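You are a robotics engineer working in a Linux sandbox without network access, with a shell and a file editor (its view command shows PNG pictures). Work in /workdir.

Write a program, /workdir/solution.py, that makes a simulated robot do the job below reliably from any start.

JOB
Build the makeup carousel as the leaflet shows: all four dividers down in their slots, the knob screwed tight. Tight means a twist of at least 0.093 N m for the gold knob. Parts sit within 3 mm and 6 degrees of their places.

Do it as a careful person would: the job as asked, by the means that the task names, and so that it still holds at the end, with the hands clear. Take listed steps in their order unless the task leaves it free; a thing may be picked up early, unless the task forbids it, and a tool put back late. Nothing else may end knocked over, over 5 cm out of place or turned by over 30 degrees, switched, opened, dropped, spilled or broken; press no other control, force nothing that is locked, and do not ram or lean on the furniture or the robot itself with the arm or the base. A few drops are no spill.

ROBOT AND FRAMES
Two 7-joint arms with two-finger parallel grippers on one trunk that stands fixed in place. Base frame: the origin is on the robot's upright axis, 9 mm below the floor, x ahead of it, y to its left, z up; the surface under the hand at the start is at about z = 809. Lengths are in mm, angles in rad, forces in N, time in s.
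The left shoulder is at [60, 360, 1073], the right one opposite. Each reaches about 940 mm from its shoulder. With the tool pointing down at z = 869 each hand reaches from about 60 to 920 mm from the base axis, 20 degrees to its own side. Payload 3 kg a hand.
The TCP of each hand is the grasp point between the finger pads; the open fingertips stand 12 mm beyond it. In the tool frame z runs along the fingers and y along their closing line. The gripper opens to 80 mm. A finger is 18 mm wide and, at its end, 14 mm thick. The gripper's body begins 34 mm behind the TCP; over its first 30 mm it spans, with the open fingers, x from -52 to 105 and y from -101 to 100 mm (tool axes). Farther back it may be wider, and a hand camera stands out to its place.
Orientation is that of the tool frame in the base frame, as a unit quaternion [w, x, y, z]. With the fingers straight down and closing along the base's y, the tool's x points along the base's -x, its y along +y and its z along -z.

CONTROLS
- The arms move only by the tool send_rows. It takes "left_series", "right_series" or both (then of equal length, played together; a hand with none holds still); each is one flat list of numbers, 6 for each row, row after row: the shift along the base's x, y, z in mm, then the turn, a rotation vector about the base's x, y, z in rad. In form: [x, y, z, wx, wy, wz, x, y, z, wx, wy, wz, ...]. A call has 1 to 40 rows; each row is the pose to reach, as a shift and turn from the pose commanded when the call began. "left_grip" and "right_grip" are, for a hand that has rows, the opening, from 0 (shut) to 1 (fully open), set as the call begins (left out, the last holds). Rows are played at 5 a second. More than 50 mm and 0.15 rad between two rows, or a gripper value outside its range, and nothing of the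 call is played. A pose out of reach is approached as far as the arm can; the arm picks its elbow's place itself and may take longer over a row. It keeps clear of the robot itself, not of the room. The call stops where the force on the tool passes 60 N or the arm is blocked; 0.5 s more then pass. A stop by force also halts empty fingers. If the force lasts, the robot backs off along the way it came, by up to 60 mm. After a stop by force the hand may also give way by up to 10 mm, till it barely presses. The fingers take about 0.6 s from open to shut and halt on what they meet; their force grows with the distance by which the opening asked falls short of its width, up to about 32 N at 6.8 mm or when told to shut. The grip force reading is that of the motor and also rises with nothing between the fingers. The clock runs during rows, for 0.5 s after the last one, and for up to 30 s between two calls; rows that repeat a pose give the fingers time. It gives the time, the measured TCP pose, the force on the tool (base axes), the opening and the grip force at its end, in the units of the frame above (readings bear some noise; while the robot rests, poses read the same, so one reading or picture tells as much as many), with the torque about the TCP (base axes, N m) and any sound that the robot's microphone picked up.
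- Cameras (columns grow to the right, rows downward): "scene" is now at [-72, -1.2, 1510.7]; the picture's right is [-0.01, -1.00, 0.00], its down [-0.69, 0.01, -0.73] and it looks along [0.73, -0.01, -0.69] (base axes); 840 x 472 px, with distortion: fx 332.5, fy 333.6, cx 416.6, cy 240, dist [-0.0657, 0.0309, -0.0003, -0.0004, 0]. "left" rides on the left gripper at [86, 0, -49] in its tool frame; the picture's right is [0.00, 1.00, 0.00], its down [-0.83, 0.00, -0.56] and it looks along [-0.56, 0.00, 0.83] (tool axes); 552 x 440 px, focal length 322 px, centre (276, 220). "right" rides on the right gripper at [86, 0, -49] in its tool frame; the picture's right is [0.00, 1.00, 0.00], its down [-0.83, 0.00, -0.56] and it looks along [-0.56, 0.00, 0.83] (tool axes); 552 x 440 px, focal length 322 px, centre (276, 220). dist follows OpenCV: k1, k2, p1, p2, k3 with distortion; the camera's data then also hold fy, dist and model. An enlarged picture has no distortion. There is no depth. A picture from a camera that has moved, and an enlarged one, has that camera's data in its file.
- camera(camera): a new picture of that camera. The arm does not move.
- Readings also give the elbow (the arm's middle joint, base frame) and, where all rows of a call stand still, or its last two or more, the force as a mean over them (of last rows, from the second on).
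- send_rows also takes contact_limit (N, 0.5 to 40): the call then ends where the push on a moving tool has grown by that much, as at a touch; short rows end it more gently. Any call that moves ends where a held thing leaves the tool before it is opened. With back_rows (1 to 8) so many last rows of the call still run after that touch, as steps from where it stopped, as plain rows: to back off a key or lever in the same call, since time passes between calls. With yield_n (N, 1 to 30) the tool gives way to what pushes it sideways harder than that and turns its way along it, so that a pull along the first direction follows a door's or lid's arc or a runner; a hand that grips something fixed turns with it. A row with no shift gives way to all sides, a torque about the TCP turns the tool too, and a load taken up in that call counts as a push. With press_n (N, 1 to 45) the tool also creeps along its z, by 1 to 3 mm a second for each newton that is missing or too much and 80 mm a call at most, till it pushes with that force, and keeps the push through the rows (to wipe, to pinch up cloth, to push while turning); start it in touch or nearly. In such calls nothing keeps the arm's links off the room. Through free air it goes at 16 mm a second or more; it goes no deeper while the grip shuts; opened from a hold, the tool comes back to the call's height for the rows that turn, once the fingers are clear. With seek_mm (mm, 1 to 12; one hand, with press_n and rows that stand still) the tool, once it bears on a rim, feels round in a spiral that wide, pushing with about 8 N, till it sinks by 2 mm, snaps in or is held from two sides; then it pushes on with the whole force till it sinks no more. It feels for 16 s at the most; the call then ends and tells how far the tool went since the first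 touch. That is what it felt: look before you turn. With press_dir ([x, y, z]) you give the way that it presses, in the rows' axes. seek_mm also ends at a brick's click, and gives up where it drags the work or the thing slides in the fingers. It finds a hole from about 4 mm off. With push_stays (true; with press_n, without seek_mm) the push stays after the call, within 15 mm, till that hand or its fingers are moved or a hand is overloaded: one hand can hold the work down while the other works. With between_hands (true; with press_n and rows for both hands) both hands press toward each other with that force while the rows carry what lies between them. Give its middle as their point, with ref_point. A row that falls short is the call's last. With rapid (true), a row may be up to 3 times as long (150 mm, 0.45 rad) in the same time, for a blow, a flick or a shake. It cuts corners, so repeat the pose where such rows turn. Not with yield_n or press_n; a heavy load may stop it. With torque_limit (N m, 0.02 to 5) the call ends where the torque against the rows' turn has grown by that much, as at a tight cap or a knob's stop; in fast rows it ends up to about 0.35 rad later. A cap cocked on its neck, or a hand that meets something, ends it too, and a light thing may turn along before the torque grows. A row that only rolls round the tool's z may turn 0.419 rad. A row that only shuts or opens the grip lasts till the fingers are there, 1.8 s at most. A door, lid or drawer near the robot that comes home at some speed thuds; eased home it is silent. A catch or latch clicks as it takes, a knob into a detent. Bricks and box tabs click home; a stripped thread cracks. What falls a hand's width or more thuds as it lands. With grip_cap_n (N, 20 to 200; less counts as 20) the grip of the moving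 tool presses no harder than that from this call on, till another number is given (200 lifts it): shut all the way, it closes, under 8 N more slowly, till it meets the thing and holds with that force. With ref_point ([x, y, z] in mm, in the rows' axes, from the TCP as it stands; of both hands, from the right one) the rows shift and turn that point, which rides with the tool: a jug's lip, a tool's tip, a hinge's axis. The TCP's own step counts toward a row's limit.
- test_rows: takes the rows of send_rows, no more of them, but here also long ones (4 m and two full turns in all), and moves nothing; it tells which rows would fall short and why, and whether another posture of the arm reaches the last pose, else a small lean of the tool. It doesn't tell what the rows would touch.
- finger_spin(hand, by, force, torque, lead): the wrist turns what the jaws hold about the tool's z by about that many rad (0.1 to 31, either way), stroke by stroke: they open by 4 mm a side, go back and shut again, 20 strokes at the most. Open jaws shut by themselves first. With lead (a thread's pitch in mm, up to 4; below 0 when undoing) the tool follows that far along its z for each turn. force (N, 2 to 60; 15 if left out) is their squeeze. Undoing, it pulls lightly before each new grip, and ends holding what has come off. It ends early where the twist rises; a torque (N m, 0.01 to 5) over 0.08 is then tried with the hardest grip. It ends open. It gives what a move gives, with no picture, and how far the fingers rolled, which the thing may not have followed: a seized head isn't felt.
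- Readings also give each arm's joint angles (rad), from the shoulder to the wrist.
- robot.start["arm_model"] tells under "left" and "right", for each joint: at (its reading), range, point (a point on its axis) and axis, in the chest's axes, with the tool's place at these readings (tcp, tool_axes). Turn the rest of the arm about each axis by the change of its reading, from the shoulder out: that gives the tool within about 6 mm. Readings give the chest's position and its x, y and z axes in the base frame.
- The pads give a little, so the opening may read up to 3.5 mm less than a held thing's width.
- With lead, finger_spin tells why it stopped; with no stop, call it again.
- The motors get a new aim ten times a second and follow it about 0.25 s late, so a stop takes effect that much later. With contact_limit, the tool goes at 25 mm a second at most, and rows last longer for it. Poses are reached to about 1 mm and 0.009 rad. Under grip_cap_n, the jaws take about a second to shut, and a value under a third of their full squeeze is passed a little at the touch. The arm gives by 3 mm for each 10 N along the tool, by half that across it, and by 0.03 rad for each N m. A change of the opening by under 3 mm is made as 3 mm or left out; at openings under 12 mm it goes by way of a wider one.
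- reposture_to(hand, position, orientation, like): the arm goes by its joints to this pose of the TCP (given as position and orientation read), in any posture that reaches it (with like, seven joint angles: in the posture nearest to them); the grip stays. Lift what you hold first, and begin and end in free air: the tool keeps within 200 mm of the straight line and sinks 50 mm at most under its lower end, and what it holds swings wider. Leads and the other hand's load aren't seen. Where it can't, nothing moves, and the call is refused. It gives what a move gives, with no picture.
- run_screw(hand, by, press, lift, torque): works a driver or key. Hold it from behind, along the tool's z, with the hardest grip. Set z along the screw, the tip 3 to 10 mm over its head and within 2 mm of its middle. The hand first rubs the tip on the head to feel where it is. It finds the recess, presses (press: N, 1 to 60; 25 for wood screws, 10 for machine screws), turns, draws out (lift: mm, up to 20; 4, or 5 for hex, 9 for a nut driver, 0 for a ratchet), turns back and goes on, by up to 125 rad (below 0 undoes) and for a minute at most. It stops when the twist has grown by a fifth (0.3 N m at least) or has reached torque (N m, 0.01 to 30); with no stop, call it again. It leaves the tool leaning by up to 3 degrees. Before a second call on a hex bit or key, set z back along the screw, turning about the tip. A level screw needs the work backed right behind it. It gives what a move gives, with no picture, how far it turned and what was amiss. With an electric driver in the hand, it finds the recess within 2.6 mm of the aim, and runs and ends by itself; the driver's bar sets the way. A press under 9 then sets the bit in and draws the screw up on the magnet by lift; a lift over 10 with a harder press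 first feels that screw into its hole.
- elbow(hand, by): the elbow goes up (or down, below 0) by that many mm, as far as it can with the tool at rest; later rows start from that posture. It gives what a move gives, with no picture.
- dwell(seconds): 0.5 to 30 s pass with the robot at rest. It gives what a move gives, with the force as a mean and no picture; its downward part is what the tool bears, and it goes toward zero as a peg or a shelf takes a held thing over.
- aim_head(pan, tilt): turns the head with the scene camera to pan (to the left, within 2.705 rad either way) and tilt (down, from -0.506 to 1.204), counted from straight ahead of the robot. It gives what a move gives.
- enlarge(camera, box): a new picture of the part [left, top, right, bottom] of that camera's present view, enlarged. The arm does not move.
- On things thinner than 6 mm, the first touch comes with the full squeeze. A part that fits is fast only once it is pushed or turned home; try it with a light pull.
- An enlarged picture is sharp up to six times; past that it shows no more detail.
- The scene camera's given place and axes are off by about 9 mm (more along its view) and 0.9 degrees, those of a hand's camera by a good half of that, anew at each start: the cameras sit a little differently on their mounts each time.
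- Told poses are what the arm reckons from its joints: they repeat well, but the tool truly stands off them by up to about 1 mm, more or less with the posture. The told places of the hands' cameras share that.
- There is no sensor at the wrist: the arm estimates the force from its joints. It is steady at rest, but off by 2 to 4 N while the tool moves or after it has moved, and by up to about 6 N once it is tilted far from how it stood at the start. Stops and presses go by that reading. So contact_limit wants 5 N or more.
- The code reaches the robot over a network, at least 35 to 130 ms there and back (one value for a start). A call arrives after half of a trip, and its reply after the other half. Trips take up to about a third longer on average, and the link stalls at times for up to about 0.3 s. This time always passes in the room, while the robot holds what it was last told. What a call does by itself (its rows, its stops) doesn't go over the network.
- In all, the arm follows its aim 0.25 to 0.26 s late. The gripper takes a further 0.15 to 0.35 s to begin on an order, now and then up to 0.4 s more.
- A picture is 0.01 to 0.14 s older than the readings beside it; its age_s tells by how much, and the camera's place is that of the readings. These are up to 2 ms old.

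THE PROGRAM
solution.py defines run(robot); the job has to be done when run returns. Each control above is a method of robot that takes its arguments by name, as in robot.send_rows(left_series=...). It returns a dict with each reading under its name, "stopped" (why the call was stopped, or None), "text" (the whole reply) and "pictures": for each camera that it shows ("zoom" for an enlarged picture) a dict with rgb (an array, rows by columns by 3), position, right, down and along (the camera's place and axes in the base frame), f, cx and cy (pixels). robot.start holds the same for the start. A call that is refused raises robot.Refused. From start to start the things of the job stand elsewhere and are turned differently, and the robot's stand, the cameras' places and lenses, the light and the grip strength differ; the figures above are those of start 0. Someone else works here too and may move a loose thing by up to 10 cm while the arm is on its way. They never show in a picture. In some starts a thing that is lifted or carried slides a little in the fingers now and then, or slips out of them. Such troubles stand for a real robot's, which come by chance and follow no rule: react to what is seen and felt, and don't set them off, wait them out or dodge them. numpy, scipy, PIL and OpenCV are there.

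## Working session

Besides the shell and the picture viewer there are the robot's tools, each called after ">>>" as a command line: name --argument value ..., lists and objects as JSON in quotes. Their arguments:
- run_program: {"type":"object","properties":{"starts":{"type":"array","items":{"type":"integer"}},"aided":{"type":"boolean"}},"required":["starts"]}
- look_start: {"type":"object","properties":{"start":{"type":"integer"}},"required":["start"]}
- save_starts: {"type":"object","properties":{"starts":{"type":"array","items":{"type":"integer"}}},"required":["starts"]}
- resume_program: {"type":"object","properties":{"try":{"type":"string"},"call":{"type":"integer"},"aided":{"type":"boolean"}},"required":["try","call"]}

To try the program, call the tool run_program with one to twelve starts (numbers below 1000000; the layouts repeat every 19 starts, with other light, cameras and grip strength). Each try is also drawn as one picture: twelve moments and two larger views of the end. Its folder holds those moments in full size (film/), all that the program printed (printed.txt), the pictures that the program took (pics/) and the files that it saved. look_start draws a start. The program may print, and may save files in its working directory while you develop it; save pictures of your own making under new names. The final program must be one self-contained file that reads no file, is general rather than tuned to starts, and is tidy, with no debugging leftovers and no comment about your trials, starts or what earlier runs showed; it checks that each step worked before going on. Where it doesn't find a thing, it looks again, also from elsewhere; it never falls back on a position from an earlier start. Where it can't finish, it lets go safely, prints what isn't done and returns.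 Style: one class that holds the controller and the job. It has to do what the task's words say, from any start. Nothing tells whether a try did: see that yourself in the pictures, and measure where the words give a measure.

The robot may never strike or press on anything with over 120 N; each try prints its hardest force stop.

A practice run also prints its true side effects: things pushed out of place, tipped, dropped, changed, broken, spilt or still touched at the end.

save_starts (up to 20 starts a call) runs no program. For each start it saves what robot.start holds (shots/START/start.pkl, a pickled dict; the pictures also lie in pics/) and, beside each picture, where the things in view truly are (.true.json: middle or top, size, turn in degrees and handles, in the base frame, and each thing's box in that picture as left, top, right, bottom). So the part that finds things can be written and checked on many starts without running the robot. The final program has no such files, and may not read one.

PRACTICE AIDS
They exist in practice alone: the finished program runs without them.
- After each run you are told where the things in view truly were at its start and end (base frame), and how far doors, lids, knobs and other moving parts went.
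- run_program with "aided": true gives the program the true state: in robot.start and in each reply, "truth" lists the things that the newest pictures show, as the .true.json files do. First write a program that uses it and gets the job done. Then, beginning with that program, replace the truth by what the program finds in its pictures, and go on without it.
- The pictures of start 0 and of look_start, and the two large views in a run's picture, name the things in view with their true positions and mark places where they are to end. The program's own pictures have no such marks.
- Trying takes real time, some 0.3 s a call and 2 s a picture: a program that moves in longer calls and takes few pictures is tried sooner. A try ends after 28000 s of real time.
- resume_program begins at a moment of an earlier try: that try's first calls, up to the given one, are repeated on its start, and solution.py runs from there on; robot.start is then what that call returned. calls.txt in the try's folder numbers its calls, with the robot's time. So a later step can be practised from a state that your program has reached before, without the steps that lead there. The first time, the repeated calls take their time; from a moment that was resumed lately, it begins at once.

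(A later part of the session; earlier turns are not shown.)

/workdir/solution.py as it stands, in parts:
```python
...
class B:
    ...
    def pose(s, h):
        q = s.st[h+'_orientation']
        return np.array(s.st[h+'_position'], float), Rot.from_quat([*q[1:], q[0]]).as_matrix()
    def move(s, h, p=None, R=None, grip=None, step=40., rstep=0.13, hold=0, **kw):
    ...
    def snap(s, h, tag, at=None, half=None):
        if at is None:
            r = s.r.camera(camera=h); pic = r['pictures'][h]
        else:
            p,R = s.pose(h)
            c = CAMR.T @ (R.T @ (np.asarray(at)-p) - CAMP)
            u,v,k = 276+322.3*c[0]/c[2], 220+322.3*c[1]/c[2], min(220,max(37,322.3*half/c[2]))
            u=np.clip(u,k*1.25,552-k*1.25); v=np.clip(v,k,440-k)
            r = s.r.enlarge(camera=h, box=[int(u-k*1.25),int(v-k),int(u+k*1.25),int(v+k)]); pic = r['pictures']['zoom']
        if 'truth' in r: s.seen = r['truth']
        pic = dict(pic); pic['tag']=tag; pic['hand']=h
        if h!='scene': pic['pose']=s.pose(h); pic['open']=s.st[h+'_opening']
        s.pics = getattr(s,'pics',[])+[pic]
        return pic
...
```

```bash
cd /workdir; df -h . | tail -1
cat > dev/p1_head.py <<'EOF'
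"""Builds the makeup carousel: bearing, large tray, four dividers, spacer, small tray, plate, knob.

Lengths are in mm, angles in rad, poses are 4 x 4 matrices. A part's frame has its origin in the
middle of its underside and z up. The kit's shapes are given at nominal size; its true size and all
places are measured by fitting the shapes' edges to the pictures.
"""
import itertools
from types import SimpleNamespace

import cv2
import numpy as np
from scipy.optimize import least_squares
from scipy.spatial.transform import Rotation

PI = np.pi
SIDE = {"left": 1, "right": -1}
OTHER = {"left": "right", "right": "left"}

# Round parts: half of the cross-section as (radius, height), and the circles that show as edges.
PROFILE = {
    "foot": [(0, 0), (57.5, 0), (57.5, 9.7), (54.5, 12.6), (6.6, 12.6), (6.6, 150.4), (4.7, 152.3),
             (3.7, 152.3), (3.7, 162.5), (2.8, 163.6), (0, 163.6)],
    "bearing": [(7.2, 0), (23.1, 0), (23.1, 8.2), (22.2, 8.8), (8.7, 8.8), (7.2, 7.3)],
    "large tray": [(7.2, 0), (76.6, 0), (76.6, 26.4), (73.2, 26.4), (73.2, 3), (13.4, 3), (13.4, 46.7),
                   (12.7, 47.4), (8, 47.4), (7.2, 46.7)],
    "spacer": [(7.2, 0), (11.5, 0), (11.5, 38.4), (8.7, 38.6), (7.2, 37.1)],
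    "small tray": [(7.2, 0), (53.8, 0), (53.8, 19.1), (50.2, 19.1), (50.2, 3), (13.4, 3), (13.4, 26.4),
                   (12.7, 27.1), (8, 27.1), (7.2, 26.4)],
    "plate": [(7.2, 0), (49.8, 0), (49.8, 3.6), (13.4, 3.8), (13.4, 15.1), (8, 15.4), (7.2, 14.5)],
    "knob": [(4, 0), (10.5, 0), (10.5, 15.4), (15.4, 15.4), (15.4, 26.8), (10.5, 30.7), (0, 30.7),
             (0, 12), (4, 12)],
}
CIRCLES = {
    "foot": [(57.5, 9.7), (57.5, 0.5), (2.8, 163.6)],
    "bearing": [(23.1, 8.2), (23.1, 5.3), (7.2, 7.3)],
    "large tray": [(76.6, 26.4), (73.2, 26), (76.6, 0.5), (13.4, 46.7), (7.2, 46.7)],
    "spacer": [(11.5, 38.4), (7.2, 37.1), (11.5, 0.2), (7.2, 0.2)],
    "small tray": [(53.8, 19.1), (50.2, 18.8), (53.8, 0.5), (13.4, 26.4), (7.2, 26.4)],
    "plate": [(49.8, 3.6), (49.8, 0.3), (13.4, 15.1), (7.2, 14.5)],
    "knob": [(15.4, 26.8), (10.5, 30.7), (15.4, 15.4), (10.5, 0.2), (4, 0.2)],
}
COLOUR = {"foot": "white", "bearing": "grey", "large tray": "white", "spacer": "gold", "small tray": "white",
          "plate": "pink", "knob": "gold", "divider": "pink", "board": "slate"}
HEIGHT = {kind: max(z for _, z in profile) for kind, profile in PROFILE.items()}
RINGS = ["bearing", "large tray", "spacer", "small tray", "plate"]
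# Height of each part's underside over the foot's underside in the finished carousel.
SEAT = {"bearing": 12.6, "large tray": 21.4, "divider": 25.5, "spacer": 69.2, "small tray": 107.9,
        "plate": 135.0, "knob": 152.3}
DIVIDER = [(-28, 0), (28, 0), (29, 2), (29, 36), (24, 44), (-24, 44), (-29, 36), (-29, 2)]  # x, z
SLOT_RADIUS = 43.3
BOARD = (113, 412, 7.5)  # half depth, half length, thickness
STANDS = [(-57.5 + 46 * i, 335) for i in range(4)]  # on the board, which carries them

# The hand in its tool frame, as boxes (x from, x to, y from, y to, z from, z to).
HAND_BOXES = [(-15, 15, -98, 98, -44, -34), (-21, 21, -104, 104, -100, -44), (-52, -29, -20, 20, -80, -37),
              (76, 106, -13, 13, -72, -38), (62, 78, -7, 7, -78, -60), (48, 62, -7, 7, -84, -67),
              (21, 48, -7, 7, -96, -73)]
FINGER_BOXES = [(-8.7, 8.7, 0, 14.3, -5.5, 12.4), (-10, 10, 8.5, 21, -19, -5.5), (-11, 11, 12, 27, -34, -19)]
FINGER_EDGES = [((6.4, 41, 11.4), (6.4, 52, 11.4)), ((8.75, 49.5, -5), (8.75, 49.5, 8.5)),
                ((8.75, 54.3, -5), (8.75, 54.3, 8.5)), ((8, 48.5, -5.5), (-8, 48.5, -5.5)),
                ((-8.6, 40.5, -5.5), (-8.6, 47.5, -5.5)), ((-8.7, 40, -5), (-8.7, 40, 0.5))]
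SHOULDER = (60, 360, 1073)
UPPER_ARM, FOREARM, WRIST_OFFSET, WRIST_BACK = 326.6, 392.8, 88, 207


class CarouselBuilder:
    """The controller of the arms and cameras, and the job."""

    def __init__(self, robot):
        self.robot = robot
        self.state = dict(robot.start)
        self.scale = 1.0
        self.shapes = {kind: self.make_shape(kind) for kind in [*COLOUR, "ribs", "holes", "fingers"]}
        self.camera_error = {camera: np.eye(4) for camera in ("left", "right", "scene")}
        self.tint = {camera: np.zeros(2) for camera in self.camera_error}
        self.mount = {}
        self.parts = []
        self.board = None
        self.foot = None
        self.rest = {}
        self.done = []

    # ---------------------------------------------------------------- geometry

    @staticmethod
    def shift(x=0.0, y=0.0, z=0.0):
        pose = np.eye(4)
        pose[:3, 3] = x, y, z
        return pose

    @staticmethod
    def turn(x=0.0, y=0.0, z=0.0):
        pose = np.eye(4)
        pose[:3, :3] = cv2.Rodrigues(np.array([x, y, z], float))[0]
        return pose

    @staticmethod
    def rotvec(pose):
        return Rotation.from_matrix(pose[:3, :3]).as_rotvec()

    @staticmethod
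    def outward(pose, points):
        """Points given in a pose's frame, in the frame that the pose is given in."""
        return np.asarray(points) @ pose[:3, :3].T + pose[:3, 3]

    @staticmethod
    def inward(pose, points):
        return (np.asarray(points) - pose[:3, 3]) @ pose[:3, :3]

    @staticmethod
    def unit(vectors):
        return vectors / (np.linalg.norm(vectors, axis=-1, keepdims=True) + 1e-12)

    @staticmethod
    def wrap(angle, period=2 * PI):
        return (angle + period / 2) % period - period / 2

    @staticmethod
    def grid(*axes):
        return np.stack(np.meshgrid(*axes, indexing="ij"), -1).reshape(-1, len(axes)).astype(float)

    @staticmethod
    def around(count):
        return np.arange(count) * 2 * PI / count

    def swing(self, axis):
        """The least turn that takes straight up to this axis."""
        sideways = np.array([-axis[1], axis[0] + 1e-9, 0])
        return self.turn(*self.unit(sideways) * np.arccos(np.clip(axis[2], -1, 1)))

    def yaw(self, pose):
        level = self.swing(pose[:3, 2]).T @ pose
        return np.arctan2(level[1, 0], level[0, 0])

    def tool(self, yaw=0.0, lean=0.0):
        """Fingers down, the camera looking toward yaw; a lean above 0 lowers the camera's side."""
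        return self.turn(z=yaw) @ self.turn(y=PI - lean)

    def apart(self, a, b):
        """Distance and angle between two poses."""
        return np.linalg.norm(a[:3, 3] - b[:3, 3]), np.linalg.norm(self.rotvec(a[:3, :3].T @ b[:3, :3]))

    # ---------------------------------------------------------------- shapes

    def along_lines(self, lines, spacing):
        """Points with their tangents, as rows of six numbers."""
        rows = [np.zeros((0, 6))]
        for a, b in np.array(lines, float).reshape(-1, 2, 3):
            count = max(1, round(np.linalg.norm(b - a) / spacing))
            points = a + np.outer((np.arange(count) + 0.5) / count, b - a)
            rows.append(np.c_[points, np.tile(self.unit(b - a), (count, 1))])
        return np.vstack(rows)

    def along_circle(self, radius, z, x=0.0, y=0.0):
        angle = self.around(int(14 + 0.8 * radius))
        cos, sin = np.cos(angle), np.sin(angle)
        return np.c_[x + radius * cos, y + radius * sin, z + 0 * cos, -sin, cos, 0 * cos]

    def make_shape(self, kind):
        """A thing's sharp edges, its round walls, points on its skin, and what it fills."""
        shape = SimpleNamespace(walls=[], skin=np.zeros((0, 3)), section=None, boxes=[])
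        if kind in PROFILE:
            profile = np.array(PROFILE[kind])
            sides = list(zip(profile, np.roll(profile, -1, 0)))
            shape.edges = np.vstack([self.along_circle(*circle) for circle in CIRCLES[kind]])
            shape.walls = [(a[0], a[1], b[1]) for a, b in sides if a[0] == b[0] and b[1] > a[1] + 5]
            rings = self.along_lines([((*a, 0), (*b, 0)) for a, b in sides if a[0] + b[0] > 0], 4)
            shape.skin = np.array([(r * np.cos(a), r * np.sin(a), z) for r, z in rings[:, :2]
                                   for a in self.around(int(4 + 1.4 * r))])
            section = cv2.fillPoly(np.zeros((700, 340), np.uint8), [np.rint(profile * 4 + (0, 4)).astype(np.int32)], 1)
            shape.section = cv2.erode(section, np.ones((5, 5), np.uint8)) > 0
        elif kind == "divider":
            corners = list(zip(DIVIDER, DIVIDER[1:] + DIVIDER[:1]))
            shape.edges = self.along_lines([((a[0], y, a[1]), (b[0], y, b[1])) for a, b in corners
                                            for y in (-1.3, 1.3)], 2.5)
            shape.skin = self.grid(np.linspace(-26, 26, 13), (-1.5, 1.5), np.linspace(2, 41, 10))
            shape.boxes = [(-28.7, 28.7, -1.1, 1.1, 0.3, 36), (-24, 24, -1.1, 1.1, 36, 43.7)]
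        elif kind == "ribs":
            lines = [line for end, root, top in ((66.5, 73, 25.5), (18.7, 13.4, 36.5)) for y in (-4.9, -2, 2, 4.9)
                     for line in (((end, y, 6), (end, y, top)), ((end, y, top), (root, y, top)))]
            shape.edges = np.vstack([self.along_lines(self.outward(self.turn(z=a), lines), 2) for a in self.around(4)])
            shape.section = self.make_shape("large tray").section
            for a, y, (near, far, top) in itertools.product(self.around(4), (-3.45, 3.45),
                                                            ((66.8, 74, 26), (12, 18.4, 37))):
                ends = self.outward(self.turn(z=a), [(near, y - 1.2, 0), (far, y + 1.2, top)])
                shape.boxes.append(np.sort(ends, 0).T.ravel())
        elif kind == "holes":
            shape.edges = np.vstack([self.along_circle(10.6, 3.6, 32.7 * np.cos(a), 32.7 * np.sin(a))
                                     for a in self.around(6)])
        elif kind == "board":
            x, y, _ = BOARD
            corners = [(-x, -y, 0), (x, -y, 0), (x, y, 0), (-x, y, 0)]
            shape.edges = self.along_lines(list(zip(corners, corners[1:] + corners[:1])), 16)
            shape.skin = self.grid((12 - x, -60, x - 12), np.linspace(12 - y, y - 12, 16), [0])
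        else:
            shape.edges = self.along_lines([FINGER_EDGES, np.multiply(FINGER_EDGES, (1, -1, 1))], 1.5)
        return shape

    def size(self, kind):
        return 1.0 if kind == "fingers" else self.scale

    def skin(self, kind, pose):
        return self.outward(pose, self.shapes[kind].skin * self.scale)

    def middle(self, kind, pose):
        return self.outward(pose, (0, 0, HEIGHT.get(kind, 44) * self.scale / 2))

    def radius(self, kind):
        """Radius of a ball round a part's middle that holds it."""
        return np.linalg.norm(self.skin(kind, np.eye(4)) - self.middle(kind, np.eye(4)), axis=1).max()

    @staticmethod
    def box_distance(boxes, points):
        """Distance from each point to the nearest box; below 0 inside."""
        nearest = np.full(points.shape[:-1], np.inf)
        for box in np.asarray(boxes, float):
            beyond = np.maximum(box[::2] - points, points - box[1::2])
            inside = np.minimum(beyond.max(-1), 0)
            nearest = np.minimum(nearest, np.linalg.norm(np.maximum(beyond, 0), axis=-1) + inside)
        return nearest

    @staticmethod
    def boxes_hide(boxes, points, eye):
        boxes = np.array(boxes, float).reshape(-1, 1, 3, 2)
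        crossings = np.sort((boxes - points[..., None]) / (eye - points + 1e-9)[..., None], -1)
        return (np.maximum(crossings[..., 0].max(-1), 0) < np.minimum(crossings[..., 1].min(-1), 0.7)).any(0)

    def hides(self, kind, points, eye):
        """Which points a shape hides from an eye; all in the shape's own frame."""
        shape = self.shapes[kind]
        hidden = self.boxes_hide(shape.boxes, points, eye)
        if shape.section is not None:
            rays = points[:, None] + self.unit(eye - points)[:, None] * np.r_[1:8, 8:190:2.5][:, None]
            rows = np.clip(rays[..., 2] * 4 + 4.5, 0, 699).astype(int)
            columns = np.clip(np.hypot(rays[..., 0], rays[..., 1]) * 4 + 0.5, 0, 339).astype(int)
            hidden |= shape.section[rows, columns].any(1)
        return hidden

    @staticmethod
    def finger_boxes(opening):
        boxes = np.add(FINGER_BOXES, (0, 0, opening / 2, opening / 2, 0, 0))
        return np.vstack([boxes, boxes[:, [0, 1, 3, 2, 4, 5]] * (1, 1, -1, -1, 1, 1)])

    def covered(self, points, picture, cover):
        """Which points lie behind the hands or the given parts in a picture."""
        eye = picture.pose[:3, 3]
        hidden = np.zeros(len(points), bool)
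        for pose, opening in picture.hands.values():
            boxes = [*HAND_BOXES, *self.finger_boxes(opening), (-45, 45, -45, 45, -270, -100)]
            hidden |= self.boxes_hide(boxes, self.inward(pose, points), self.inward(pose, eye))
        for part in cover:
            pose = picture.hands[part.hand][0] @ part.grip if part.hand else part.pose
            hidden |= self.hides(part.kind, self.inward(pose, points) / self.scale, self.inward(pose, eye) / self.scale)
        return hidden

    def appearance(self, kind, pose, picture, cover=None):
        """Edge points, their tangents and skin points that a picture should show of a thing at a pose."""
        shape, size = self.shapes[kind], self.size(kind)
        eye = self.inward(pose, picture.pose[:3, 3]) / size
        bearing, off_axis = np.arctan2(eye[1], eye[0]), np.hypot(eye[0], eye[1])
        flanks = [[(r * np.cos(a), r * np.sin(a), z) for z in heights] for r, *heights in shape.walls
                  if off_axis > 1.3 * r for a in bearing + np.arccos(r / off_axis) * np.array([-1, 1])]
        edges = np.vstack([shape.edges, self.along_lines(flanks, 3)])
        local = np.vstack([edges[:, :3], shape.skin[::1 + len(shape.skin) // 70]])
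        points = self.outward(pose, local * size)
        shown = ~self.hides(kind, local, eye)
        if cover is not None:
            shown &= ~self.covered(points, picture, cover)
        count = len(edges)
        return points[:count][shown[:count]], edges[shown[:count], 3:] @ pose[:3, :3].T, points[count:][shown[count:]]

EOF
cat > dev/p2_see.py <<'EOF'
    # ---------------------------------------------------------------- pictures

    def picture(self, camera, data):
        told = self.shift(*data["position"])
        told[:3, :3] = Rotation.from_matrix(np.c_[data["right"], data["down"], data["along"]]).as_matrix()
        hands = {hand: (self.pose(hand), self.opening(hand)) for hand in SIDE}
        if camera in self.mount:
            hands[camera] = (told @ np.linalg.inv(self.mount[camera]), self.opening(camera))
        return SimpleNamespace(camera=camera, rgb=np.asarray(data["rgb"], np.uint8), f=data["f"], told=told,
                               centre=np.array([data["cx"], data["cy"]]), pose=told @ self.camera_error[camera],
                               hands=hands, cache={})

    def look(self, camera, point, radius):
        """An enlarged picture of a ball round a point."""
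        lens = self.robot.start["pictures"][camera]
        pose = self.picture(camera, lens).told if camera == "scene" else self.pose(camera) @ self.mount[camera]
        local = self.inward(pose @ self.camera_error[camera], point)
        depth = max(local[2], 30)
        flat = local[:2] / depth
        k1, k2 = lens.get("dist", (0, 0))[:2]
        centre = flat * (1 + k1 * (flat @ flat) + k2 * (flat @ flat) ** 2) * lens["f"] + (lens["cx"], lens["cy"])
        whole = np.array(lens["rgb"].shape[1::-1])
        half = whole * np.clip(lens["f"] * radius / depth * np.hypot(1, flat[1]) / whole[1], 1 / 12, 1 / 2)
        centre = np.clip(centre, half, whole - half)
        box = [int(round(edge)) for edge in (*(centre - half), *(centre + half))]
        if half[1] > 0.46 * whole[1] and camera != "scene":
            return self.picture(camera, self.robot.camera(camera=camera)["pictures"][camera])
        return self.picture(camera, self.robot.enlarge(camera=camera, box=box)["pictures"]["zoom"])

    def project(self, picture, points):
        local = self.inward(picture.pose, points)
        return local[..., :2] / np.maximum(local[..., 2:], 1) * picture.f + picture.centre - 0.5

    def normals(self, picture, points, tangents):
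        along = self.unit(self.project(picture, points + 0.1 * tangents) - self.project(picture, points))
        return along[:, ::-1] * (1, -1)

    def pixel_size(self, picture, point):
        return max(self.inward(picture.pose, point)[2], 50) / picture.f

    @staticmethod
    def tones(picture, blur):
        """The picture, blurred, on a scale that makes edges in the shade count too."""
        return cv2.GaussianBlur(np.log(picture.rgb.astype(np.float32) + 30), (0, 0), blur)

    def colour_match(self, picture, rgb, colour):
        """How well pixels go with one of the kit's colours, from 0 to 1."""
        red, green, blue = np.moveaxis(np.log(rgb.astype(np.float32) + 6), -1, 0)
        warm, cold = red - green - self.tint[picture.camera][0], blue - green - self.tint[picture.camera][1]
        light = green - np.log(np.median(picture.rgb[::8, ::8, 1]) + 6.0)
        margins = {"gold": (-cold - 0.55, warm + 0.05), "pink": (warm - 0.33, warm + cold - 0.27),
                   "white": (0.25 - abs(warm), 0.4 - abs(cold + 0.2), light + 0.6),
                   "grey": (0.3 - abs(warm), 0.4 - abs(cold + 0.2)),
                   "slate": (0.3 - abs(warm), cold + 0.12, 0.2 - light)}[colour]
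        return np.clip(0.5 + np.min(margins, 0) / 0.2, 0, 1).astype(np.float32)

    def evidence(self, picture, kind, point, step):
        """Maps of edges in eight directions, spread by about a step, and of the kind's colour."""
        shrink = 0.8 ** max(0, round(np.log(2 * self.pixel_size(picture, point) / step) / np.log(0.8)))
        key = shrink, COLOUR.get(kind)
        if key not in picture.cache:
            tones, rgb = (cv2.resize(image, None, fx=shrink, fy=shrink, interpolation=cv2.INTER_AREA)
                          for image in (self.tones(picture, 0.8), cv2.blur(picture.rgb, (3, 3))))
            dx, dy = cv2.Sobel(tones, -1, 1, 0, scale=1 / 8), cv2.Sobel(tones, -1, 0, 1, scale=1 / 8)
            xx, xy, yy = (dx * dx).sum(2), (dx * dy).sum(2), (dy * dy).sum(2)
            power = xx + yy + 1e-9
            strength = np.sqrt(power / (power + 0.03 ** 2 + 8 * np.percentile(power, 40)))
            maps = []
            for angle in self.around(8):
                agreement = ((xx - yy) * float(np.cos(angle)) + 2 * xy * float(np.sin(angle))) / power
                response = strength * np.clip((agreement - 0.55) / 0.35, 0, 1)
                maps.append(0.3 * response + 0.7 * cv2.dilate(response, np.ones((3, 3), np.uint8)))
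            maps.append(self.colour_match(picture, rgb, COLOUR.get(kind, "grey")))
            picture.cache[key] = np.pad(np.array(maps), ((0, 0), (1, 1), (1, 1)), constant_values=-1e-6)
        return picture.cache[key], shrink

    def scores(self, kind, pose, offsets, pictures, step, cover=None):
        """How well the pictures bear out a thing at a pose moved by each of the offsets, from 0 to 1."""
        found, seen = np.zeros((2, 2, len(offsets)))
        expected = np.zeros((2, 1))
        for picture in pictures:
            points, tangents, skin = self.appearance(kind, pose, picture, cover)
            maps, shrink = self.evidence(picture, kind, pose[:3, 3], step)
            normals = self.normals(picture, points, tangents)
            layer = np.r_[np.rint(np.arctan2(normals[:, 1], normals[:, 0]) * 8 / PI) % 8, np.full(len(skin), 8)]
            local = self.inward(picture.pose, np.vstack([points, skin])).T.astype(np.float32)
            x, y, z = local[:, None] + (offsets @ picture.pose[:3, :3]).T.astype(np.float32)[..., None]
            gain = float(picture.f * shrink) / np.maximum(z, 1)
            columns = np.clip(x * gain + float(picture.centre[0] * shrink + 1), 0, maps.shape[2] - 1).astype(np.int32)
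            rows = np.clip(y * gain + float(picture.centre[1] * shrink + 1), 0, maps.shape[1] - 1).astype(np.int32)
            values = maps.take((layer.astype(np.int32) * maps.shape[1] + rows) * maps.shape[2] + columns)
            for i, some in enumerate((values[:, :len(points)], values[:, len(points):])):
                found[i] += some.sum(1)
                seen[i] += (some >= 0).sum(1)
                expected[i] += some.shape[1] / len(pictures)
        edges, colour = found / np.maximum(seen, np.maximum(0.6 * expected, [[12], [2]]))
        return edges * (0.25 + 0.75 * np.minimum(colour / 0.85, 1)) if kind in COLOUR else edges

    def score(self, kind, pose, pictures, cover=()):
        return self.scores(kind, pose, np.zeros((1, 3)), pictures, 1.0, cover)[0]

    def search(self, kind, poses, spread, pictures, step, count=1, cover=None):
        """The best distinct poses within a spread, along the board's axes, of the given ones."""
        axes = np.eye(3) if self.board is None else self.board[:3, :3]
        ranges = [np.arange(-(reach // step), reach // step + 1) * step for reach in spread]
        pieces = [np.array_split(values, 1 + len(values) // 40) for values in ranges]
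        hits = []
        for tile in itertools.product(*pieces):
            offsets = self.grid(*tile) @ axes.T
            centre = offsets.mean(0)
            for pose in poses:
                scores = self.scores(kind, self.shift(*centre) @ pose, offsets - centre, pictures, step, cover)
                hits.append((scores.max(), self.shift(*offsets[scores.argmax()]) @ pose))
        best = []
        for _, pose in sorted(hits, key=lambda hit: -hit[0]):
            if len(best) < count and all(np.any(np.greater(self.apart(pose, kept), (3 * step, 0.4))) for kept in best):
                best.append(pose)
        return best

    def edge_errors(self, picture, tones, points, tangents, reach):
        """For each point: the way across its edge, how far that way the picture has the edge, and a weight."""
        pixels, normals = self.project(picture, points), self.normals(picture, points, tangents)
        steps = np.linspace(-reach, reach, 17)
        across = pixels[:, None] + normals[:, None] * steps[:, None]
        sideways = normals[:, None, ::-1] * (-1, 1) * max(1.0, reach / 6)
        strips = sum(cv2.remap(tones, (across + k * sideways).astype(np.float32), None, cv2.INTER_CUBIC,
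                               borderMode=cv2.BORDER_REPLICATE) for k in (-1, 0, 1)) / 3
        slope = np.linalg.norm(strips[:, 2:] - strips[:, :-2], axis=2)
        before, here, after = slope[:, :-2], slope[:, 1:-1], slope[:, 2:]
        merit = here / (here + 0.12) * ((here > before) & (here >= after)) * np.exp(-2 * (steps[2:-2] / reach) ** 2)
        best = np.arange(len(points)), merit.argmax(1)
        fine = (after - before)[best] / (2 * (2 * here - before - after)[best] + 1e-6)
        errors = steps[2:-2][best[1]] + np.clip(fine, -0.5, 0.5) * reach / 8
        local = self.inward(picture.pose, points)
        depth = np.maximum(local[:, 2], 1)
        ways = np.c_[normals, -(normals * local[:, :2]).sum(1) / depth] @ picture.pose[:3, :3].T
        inside = ((pixels > 2) & (pixels < np.array(tones.shape[1::-1]) - 3)).all(1)
        return ways, errors * depth / picture.f, merit[best] * inside

    def fit(self, kind, pose, pictures, freedom, cover=(), frame=None, first=4.0, sizing=0.0):
        """Draws a pose onto the edges in the pictures.

        freedom holds the likely errors along and about the axes of frame (the base's axes at the
        thing if left out), first the widest search for an edge; sizing frees the kit's scale too.
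        """
        frame = self.shift(*pose[:3, 3]) if frame is None else frame
        start, start_scale = np.linalg.inv(frame) @ pose, self.scale
        freedom, change = np.r_[freedom, sizing], np.zeros(7)
        for reach in [reach for reach in (16, 8, 4, 2.5, 1.5, 0.9) if reach <= first]:
            grain = [self.pixel_size(picture, pose[:3, 3]) for picture in pictures]
            tones = [self.tones(picture, max(0.7, reach / size / 9)) for picture, size in zip(pictures, grain)]
            for _ in range(2):
                rows = [np.zeros((0, 9))]
                pivot = self.outward(frame, (change * freedom)[:3])
                for picture, image, size in zip(pictures, tones, grain):
                    points, tangents, _ = self.appearance(kind, pose, picture, cover)
                    if len(points):
                        ways, errors, weights = self.edge_errors(picture, image, points, tangents, max(3, reach / size))
                        weights *= (0.3 if picture.camera == "scene" else 1) / (0.4 ** 2 + size ** 2)
                        rows.append(np.c_[ways @ frame[:3, :3], np.cross(points - pivot, ways) @ frame[:3, :3],
                                          (ways * (points - pose[:3, 3])).sum(1), errors, weights])
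                rows = np.vstack(rows)
                slopes, errors, step = rows[:, :7] * freedom, rows[:, 7], np.zeros(7)
                for width in (reach, reach / 2, reach / 4, reach / 4):
                    weighted = slopes.T * rows[:, 8] / (1 + ((errors - slopes @ step) / width) ** 2)
                    step = np.linalg.solve(weighted @ slopes + np.eye(7), weighted @ errors - change)
                change += step
                moved = change * freedom
                pose = frame @ self.shift(*moved[:3]) @ self.turn(*moved[3:6]) @ start
                self.scale = start_scale * (1 + moved[6])
        return pose

    def best_fit(self, kind, guesses, pictures, freedom, cover=(), **how):
        """The score and pose of the guess that fits best."""
        poses = [self.fit(kind, guess, pictures, freedom, cover, **how) for guess in guesses]
        return max(((self.score(kind, pose, pictures, cover), pose) for pose in poses), key=lambda hit: hit[0])

    def fit_turn(self, pattern, pose, period, pictures, cover=()):
        """Turns a round part's pose about its axis till its pattern of ribs or holes fits."""
        poses = [pose @ self.turn(z=angle) for angle in np.arange(-period / 2, period / 2, 0.01)]
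        scores = [self.scores(pattern, turned, np.zeros((1, 3)), pictures, 0.5, cover)[0] for turned in poses]
        pose = poses[np.argmax(np.roll(scores, 1) + 2 * np.array(scores) + np.roll(scores, -1))]
        return self.fit(pattern, pose, pictures, (0, 0, 0, 0, 0, 0.01), cover, pose, first=0.9)

    # ---------------------------------------------------------------- calibration

    def gaze_point(self):
        """Where the head looks, at about the height of a counter."""
        lens = self.robot.start["pictures"]["scene"]
        eye, along = np.array(lens["position"]), np.array(lens["along"])
        return eye + along * (810 - eye[2]) / along[2]

    def calibration_pictures(self):
        gaze = self.gaze_point()
        pictures = [self.picture(hand, self.robot.start["pictures"][hand]) for hand in SIDE]
        for x, y, z, yaw, lean in ((520, 190, 1130, 0.3, 0.25), (580, 300, 1210, 0.6, 0.15),
                                   (500, 350, 1090, 0.9, 0.4), (410, 300, 1110, 0.3, 0.25)):
            self.follow({hand: [self.shift(x, side * y + gaze[1] / 2, z) @ self.tool(-side * yaw, lean)]
                         for hand, side in SIDE.items()})
            pictures += [self.picture(hand, self.robot.camera(camera=hand)["pictures"][hand]) for hand in SIDE]
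        return pictures + [self.look("scene", gaze + (100, y, 30), 190) for y in (-200, 200)]

    def matched_rays(self, pictures):
        """Pairs of pictures, and rays in their cameras' frames, that show the same spot."""
        sift = cv2.SIFT_create(1200, contrastThreshold=0.015, enable_precise_upscale=True)
        features = []
        for picture in pictures:
            grey = cv2.cvtColor(picture.rgb, cv2.COLOR_RGB2GRAY)
            spots, looks = sift.detectAndCompute(grey if picture.camera == "scene" else grey[:320], None)
            flat = (np.array([spot.pt for spot in spots]) + 0.5 - picture.centre) / picture.f
            features.append((self.unit(np.c_[flat, np.ones(len(flat))]), looks))
        pairs, rays = [], []
        for a, b in itertools.combinations(range(len(pictures)), 2):
            for match, second in cv2.BFMatcher().knnMatch(features[a][1], features[b][1], k=2):
                if match.distance < 0.7 * second.distance and not pictures[a].camera == pictures[b].camera == "scene":
                    pairs.append((a, b))
                    rays.append((features[a][0][match.queryIdx], features[b][0][match.trainIdx]))
        return np.array(pairs), np.array(rays)

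    def place_camera(self, hand, pictures):
        """Shifts a hand's camera to where it sees the open fingers as they are."""
        seat = self.mount[hand] @ self.camera_error[hand]
        views = [SimpleNamespace(**{**vars(picture), "pose": seat}) for picture in pictures if picture.camera == hand]
        guesses = self.search("fingers", [np.eye(4)], (16, 14, 16), views, 1.3)
        _, fingers = self.best_fit("fingers", guesses, views, (5, 5, 5, 0, 0, 0), None, first=2.5)
        self.camera_error[hand] = np.linalg.inv(fingers @ self.mount[hand]) @ seat

    def calibrate(self, pictures):
        """Finds how the three cameras sit on their mounts."""
        for hand in SIDE:
            mount = np.mean([np.linalg.inv(p.hands[hand][0]) @ p.told for p in pictures if p.camera == hand], 0)
            self.mount[hand] = self.shift(*mount[:3, 3]) @ self.turn(*self.rotvec(mount))
            self.place_camera(hand, pictures)
        pairs, rays = self.matched_rays(pictures)
        placed = dict(self.camera_error)

        def misses(values, kept):
            for hand, angles in zip(SIDE, values[:6].reshape(2, 3) * 0.01):
                about_fingers = np.linalg.inv(self.mount[hand]) @ self.turn(*angles) @ self.mount[hand]
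                self.camera_error[hand] = about_fingers @ placed[hand]
            self.camera_error["scene"] = self.shift(*values[6:9] * 10) @ self.turn(*values[9:] * 0.015)
            poses = np.array([p.told @ self.camera_error[p.camera] for p in pictures])[pairs[kept]]
            a, b = np.einsum("nkij,nkj->kni", poses[..., :3, :3], rays[kept])
            baseline = poses[:, 0, :3, 3] - poses[:, 1, :3, 3]
            planes = np.cross(baseline, a), np.cross(baseline, b)
            return np.r_[1000 * (planes[0] * b).sum(1) / np.linalg.norm(np.hstack(planes), axis=1), values]

        values, everything = np.zeros(12), np.ones(len(pairs), bool)
        for limit in (50, 8, 2.5):
            kept = abs(misses(values, everything)[:-12]) < limit
            values = least_squares(misses, values, args=(kept,), loss="soft_l1", f_scale=limit / 8).x
        misses(values, everything)
        for hand in SIDE:
            self.place_camera(hand, pictures)
        for picture in pictures:
            picture.pose = picture.told @ self.camera_error[picture.camera]

EOF
cat > dev/p3_arm.py <<'EOF'
    # ---------------------------------------------------------------- arms

    def call(self, control, **arguments):
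        reply = getattr(self.robot, control)(**arguments)
        self.state.update(reply)
        return reply["stopped"]

    def pose(self, hand):
        w, x, y, z = self.state[hand + "_orientation"]
        return self.shift(*self.state[hand + "_position"]) @ self.turn(*Rotation.from_quat([x, y, z, w]).as_rotvec())

    def opening(self, hand):
        return self.state[hand + "_opening"]

    @staticmethod
    def shoulder(hand):
        return np.multiply(SHOULDER, (1, SIDE[hand], 1))

    def bearing(self, hand, point):
        x, y, _ = point - self.shoulder(hand)
        return np.arctan2(y, x)

    def unfold(self, hand, pose):
        """A tool pose as place, swing and yaw; the yaw is the one that the wrist's range holds."""
        upright = pose @ self.turn(y=PI)
        slack = self.bearing(hand, pose[:3, 3]) - SIDE[hand] * PI / 4
        swing = self.rotvec(self.swing(upright[:3, 2]))
        return np.r_[pose[:3, 3], swing[:2], slack + self.wrap(self.yaw(upright) - slack)]

    def fold(self, values):
        return self.shift(*values[:3]) @ self.turn(*values[3:5]) @ self.tool(values[5])

    def path(self, hand, goals, step, count=None):
        """Poses from the present one through the goals, a step apart at most."""
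        knots = np.array([self.unfold(hand, pose) for pose in [self.pose(hand), *goals]])
        legs = np.diff(knots, axis=0)
        turning = np.linalg.norm(legs[:, 3:5], axis=1) + abs(legs[:, 5])
        marks = np.r_[0, np.cumsum(np.maximum(np.linalg.norm(legs[:, :3], axis=1) / step,
                                              turning / min(0.13, step / 100)) + 1e-6)]
        times = np.linspace(0, marks[-1], (count or int(np.ceil(marks[-1]))) + 1)[1:]
        return [self.fold([np.interp(time, marks, column) for column in knots.T]) for time in times]

    def rows(self, hand, poses):
        now = self.pose(hand)
        return [float(value) for pose in poses
                for value in (*(pose - now)[:3, 3], *self.rotvec(pose[:3, :3] @ now[:3, :3].T))]

    def follow(self, goals, step=35.0, **options):
        """Moves the hands through their lists of goals; tells why it stopped early, if it did."""
        count = max(len(self.path(hand, poses, step)) for hand, poses in goals.items())
        paths = {hand: self.path(hand, poses, step, count) + poses[-1:] for hand, poses in goals.items()}
        for chunk in np.array_split(np.arange(count + 1), 1 + count // 23):
            series = {hand + "_series": self.rows(hand, [path[i] for i in chunk]) for hand, path in paths.items()}
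            stopped = self.call("send_rows", **series, **options)
            if stopped:
                return stopped
        return None

EOF
cat > dev/rec.py <<'EOF'


import pickle as _pickle
class Rec:
    """dev only: records replies (without pixels) for offline replay"""
    def __init__(s, robot):
        s.r = robot; s.start = robot.start; s.Refused = robot.Refused; s.log = [('start', {}, s.strip(robot.start))]; s.truth = {}; s.n = 0; s.npic = 0
        s.last_truth = robot.start.get('truth')
    def strip(s, r):
        r = dict(r); r['pictures'] = {k: {a: b for a, b in v.items() if a != 'rgb'} for k, v in r.get('pictures', {}).items()}; return r
    def __getattr__(s, name):
        def f(**kw):
            r = getattr(s.r, name)(**kw); s.n += 1; s.npic += len(r.get('pictures', {}))
            s.log.append((name, kw, s.strip(r))); s.last_truth = r.get('truth', s.last_truth)
            odd = [l[:150] for l in r['text'].split('\n') if l.startswith(('heard', 'left hand', 'right hand'))]
            if odd and name != 'test_rows': print('   !!', s.n, odd)
            return r
        return f
    def save(s): _pickle.dump(s.log, open('log.pkl', 'wb'))
EOF
cat dev/p1_head.py dev/p2_see.py dev/p3_arm.py dev/rec.py > solution.py; cat >> solution.py <<'EOF'
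def run(robot):
    r = Rec(robot); b = CarouselBuilder(r)
    try:
        import time
        ps = b.calibration_pictures(); t=time.time(); b.calibrate(ps); t=time.time()-t
        print(round(t,1), [np.r_[e[:3,3],1000*b.rotvec(e)].round(1).tolist() for e in b.camera_error.values()])
        g = b.gaze_point(); b.look('scene', g, 330)
        T = {t['name']: np.array(t['centre']) for t in r.start['truth']}
        f = T['carousel foot']*[1,1,0]+[0,0,T['steel bearing'][2]]
        for y in (300,0,-300): b.look('scene', f+[-10,y*1.1,10], 135)
        for h,n,dz,rad,yaw,lean in (('left','large carousel tray',130,90,-0.6,0.2),('left','pink divider',110,70,-1.57,0.3),('left','pink divider',130,90,-0.6,0.2),('right','pink lipstick plate',110,65,0.2,0),('right','gold knob',90,35,0.2,0),('right','steel bearing',110,40,0.4,0)):
            p = b.shift(*(T[n]+[0,0,dz]))@b.tool(yaw,lean); up=lambda q: b.shift(z=1060-q[2,3])@q
            if n[0]=='s' or n[0]=='g':
                if np.linalg.norm((T[n]-f)[:2])<150: p=b.shift(z=1010-p[2,3])@p
            b.follow({h:[up(b.pose(h)),up(p),p]}); b.look(h,T[n],rad)
    finally: r.save()
EOF
```

```text
/dev/vda        252G  1.7G   80G   3% /
```

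>>> run_program --starts '[0]' --aided true

```text
start 0: the program ran to its end; ended at 34 s after 30 calls; force stops 0; side effects: none; picture: runs/012_start0/film.png
truly, at the start (base frame, mm): carousel foot middle [630.0, -17.0, 899.0], turned -89.0 degrees; steel bearing middle [530.0, -166.0, 821.0], turned -55.0 degrees; large carousel tray middle [620.0, 162.0, 841.0], turned -77.0 degrees; gold spacer middle [514.0, -38.0, 836.0], turned 27.0 degrees; small carousel tray middle [661.0, -201.0, 830.0], turned -89.0 degrees; pink lipstick plate middle [645.0, -422.0, 824.0], turned 173.0 degrees; pink divider middle [552.0, 321.0, 839.0], turned -89.0 degrees; pink divider middle [599.0, 322.0, 839.0], turned -89.0 degrees; pink divider middle [645.0, 322.0, 839.0], turned -89.0 degrees; pink divider middle [692.0, 323.0, 839.0], turned -89.0 degrees; gold knob middle [526.0, -285.0, 832.0], turned -45.0 degrees; dabber dish middle [802.0, -305.0, 899.0], slid to -0.0 (shut 0.0, open 4.0); carousel work board middle [615.0, -17.0, 818.0], turned -89.0 degrees; polish remover dabber middle [802.0, -305.0, 850.0], turned -89.0 degrees; spare toothbrush head middle [781.0, 280.0, 847.0], turned -89.0 degrees; spare toothbrush head middle [781.0, 250.0, 847.0], turned -89.0 degrees
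truly, at the end (base frame, mm): carousel foot middle [630.0, -17.0, 899.0], turned -89.0 degrees; steel bearing middle [530.0, -166.0, 821.0], turned -55.0 degrees; large carousel tray middle [620.0, 162.0, 841.0], turned -77.0 degrees; gold spacer middle [514.0, -38.0, 836.0], turned 27.0 degrees; small carousel tray middle [661.0, -201.0, 830.0], turned -89.0 degrees; pink lipstick plate middle [645.0, -422.0, 824.0], turned 173.0 degrees; pink divider middle [552.0, 321.0, 839.0], turned -89.0 degrees; pink divider middle [599.0, 322.0, 839.0], turned -89.0 degrees; pink divider middle [645.0, 322.0, 839.0], turned -89.0 degrees; pink divider middle [692.0, 323.0, 839.0], turned -89.0 degrees; gold knob middle [526.0, -285.0, 832.0], turned -45.0 degrees; spare toothbrush head middle [781.0, 280.0, 847.0], turned -89.0 degrees; spare toothbrush head middle [781.0, 250.0, 847.0], turned -89.0 degrees; tweezers middle [789.0, 355.0, 812.0], turned -9.0 degrees; carousel work board middle [615.0, -17.0, 818.0], turned -89.0 degrees; pacifier middle [787.0, 465.0, 832.0], turned -89.0 degrees
truly, parts that move: dabber dish slides from 0 (shut) to 4 (open) mm: -0 at the start, -0 to -0 on the way, -0 at the end
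1.6 [[4.2, 0.4, -1.2, 5.5, 10.3, -0.1], [-4.2, 3.2, 5.2, 1.8, 7.3, 2.9], [-4.3, 3.2, 21.6, -16.6, -7.3, 1.9]]
```

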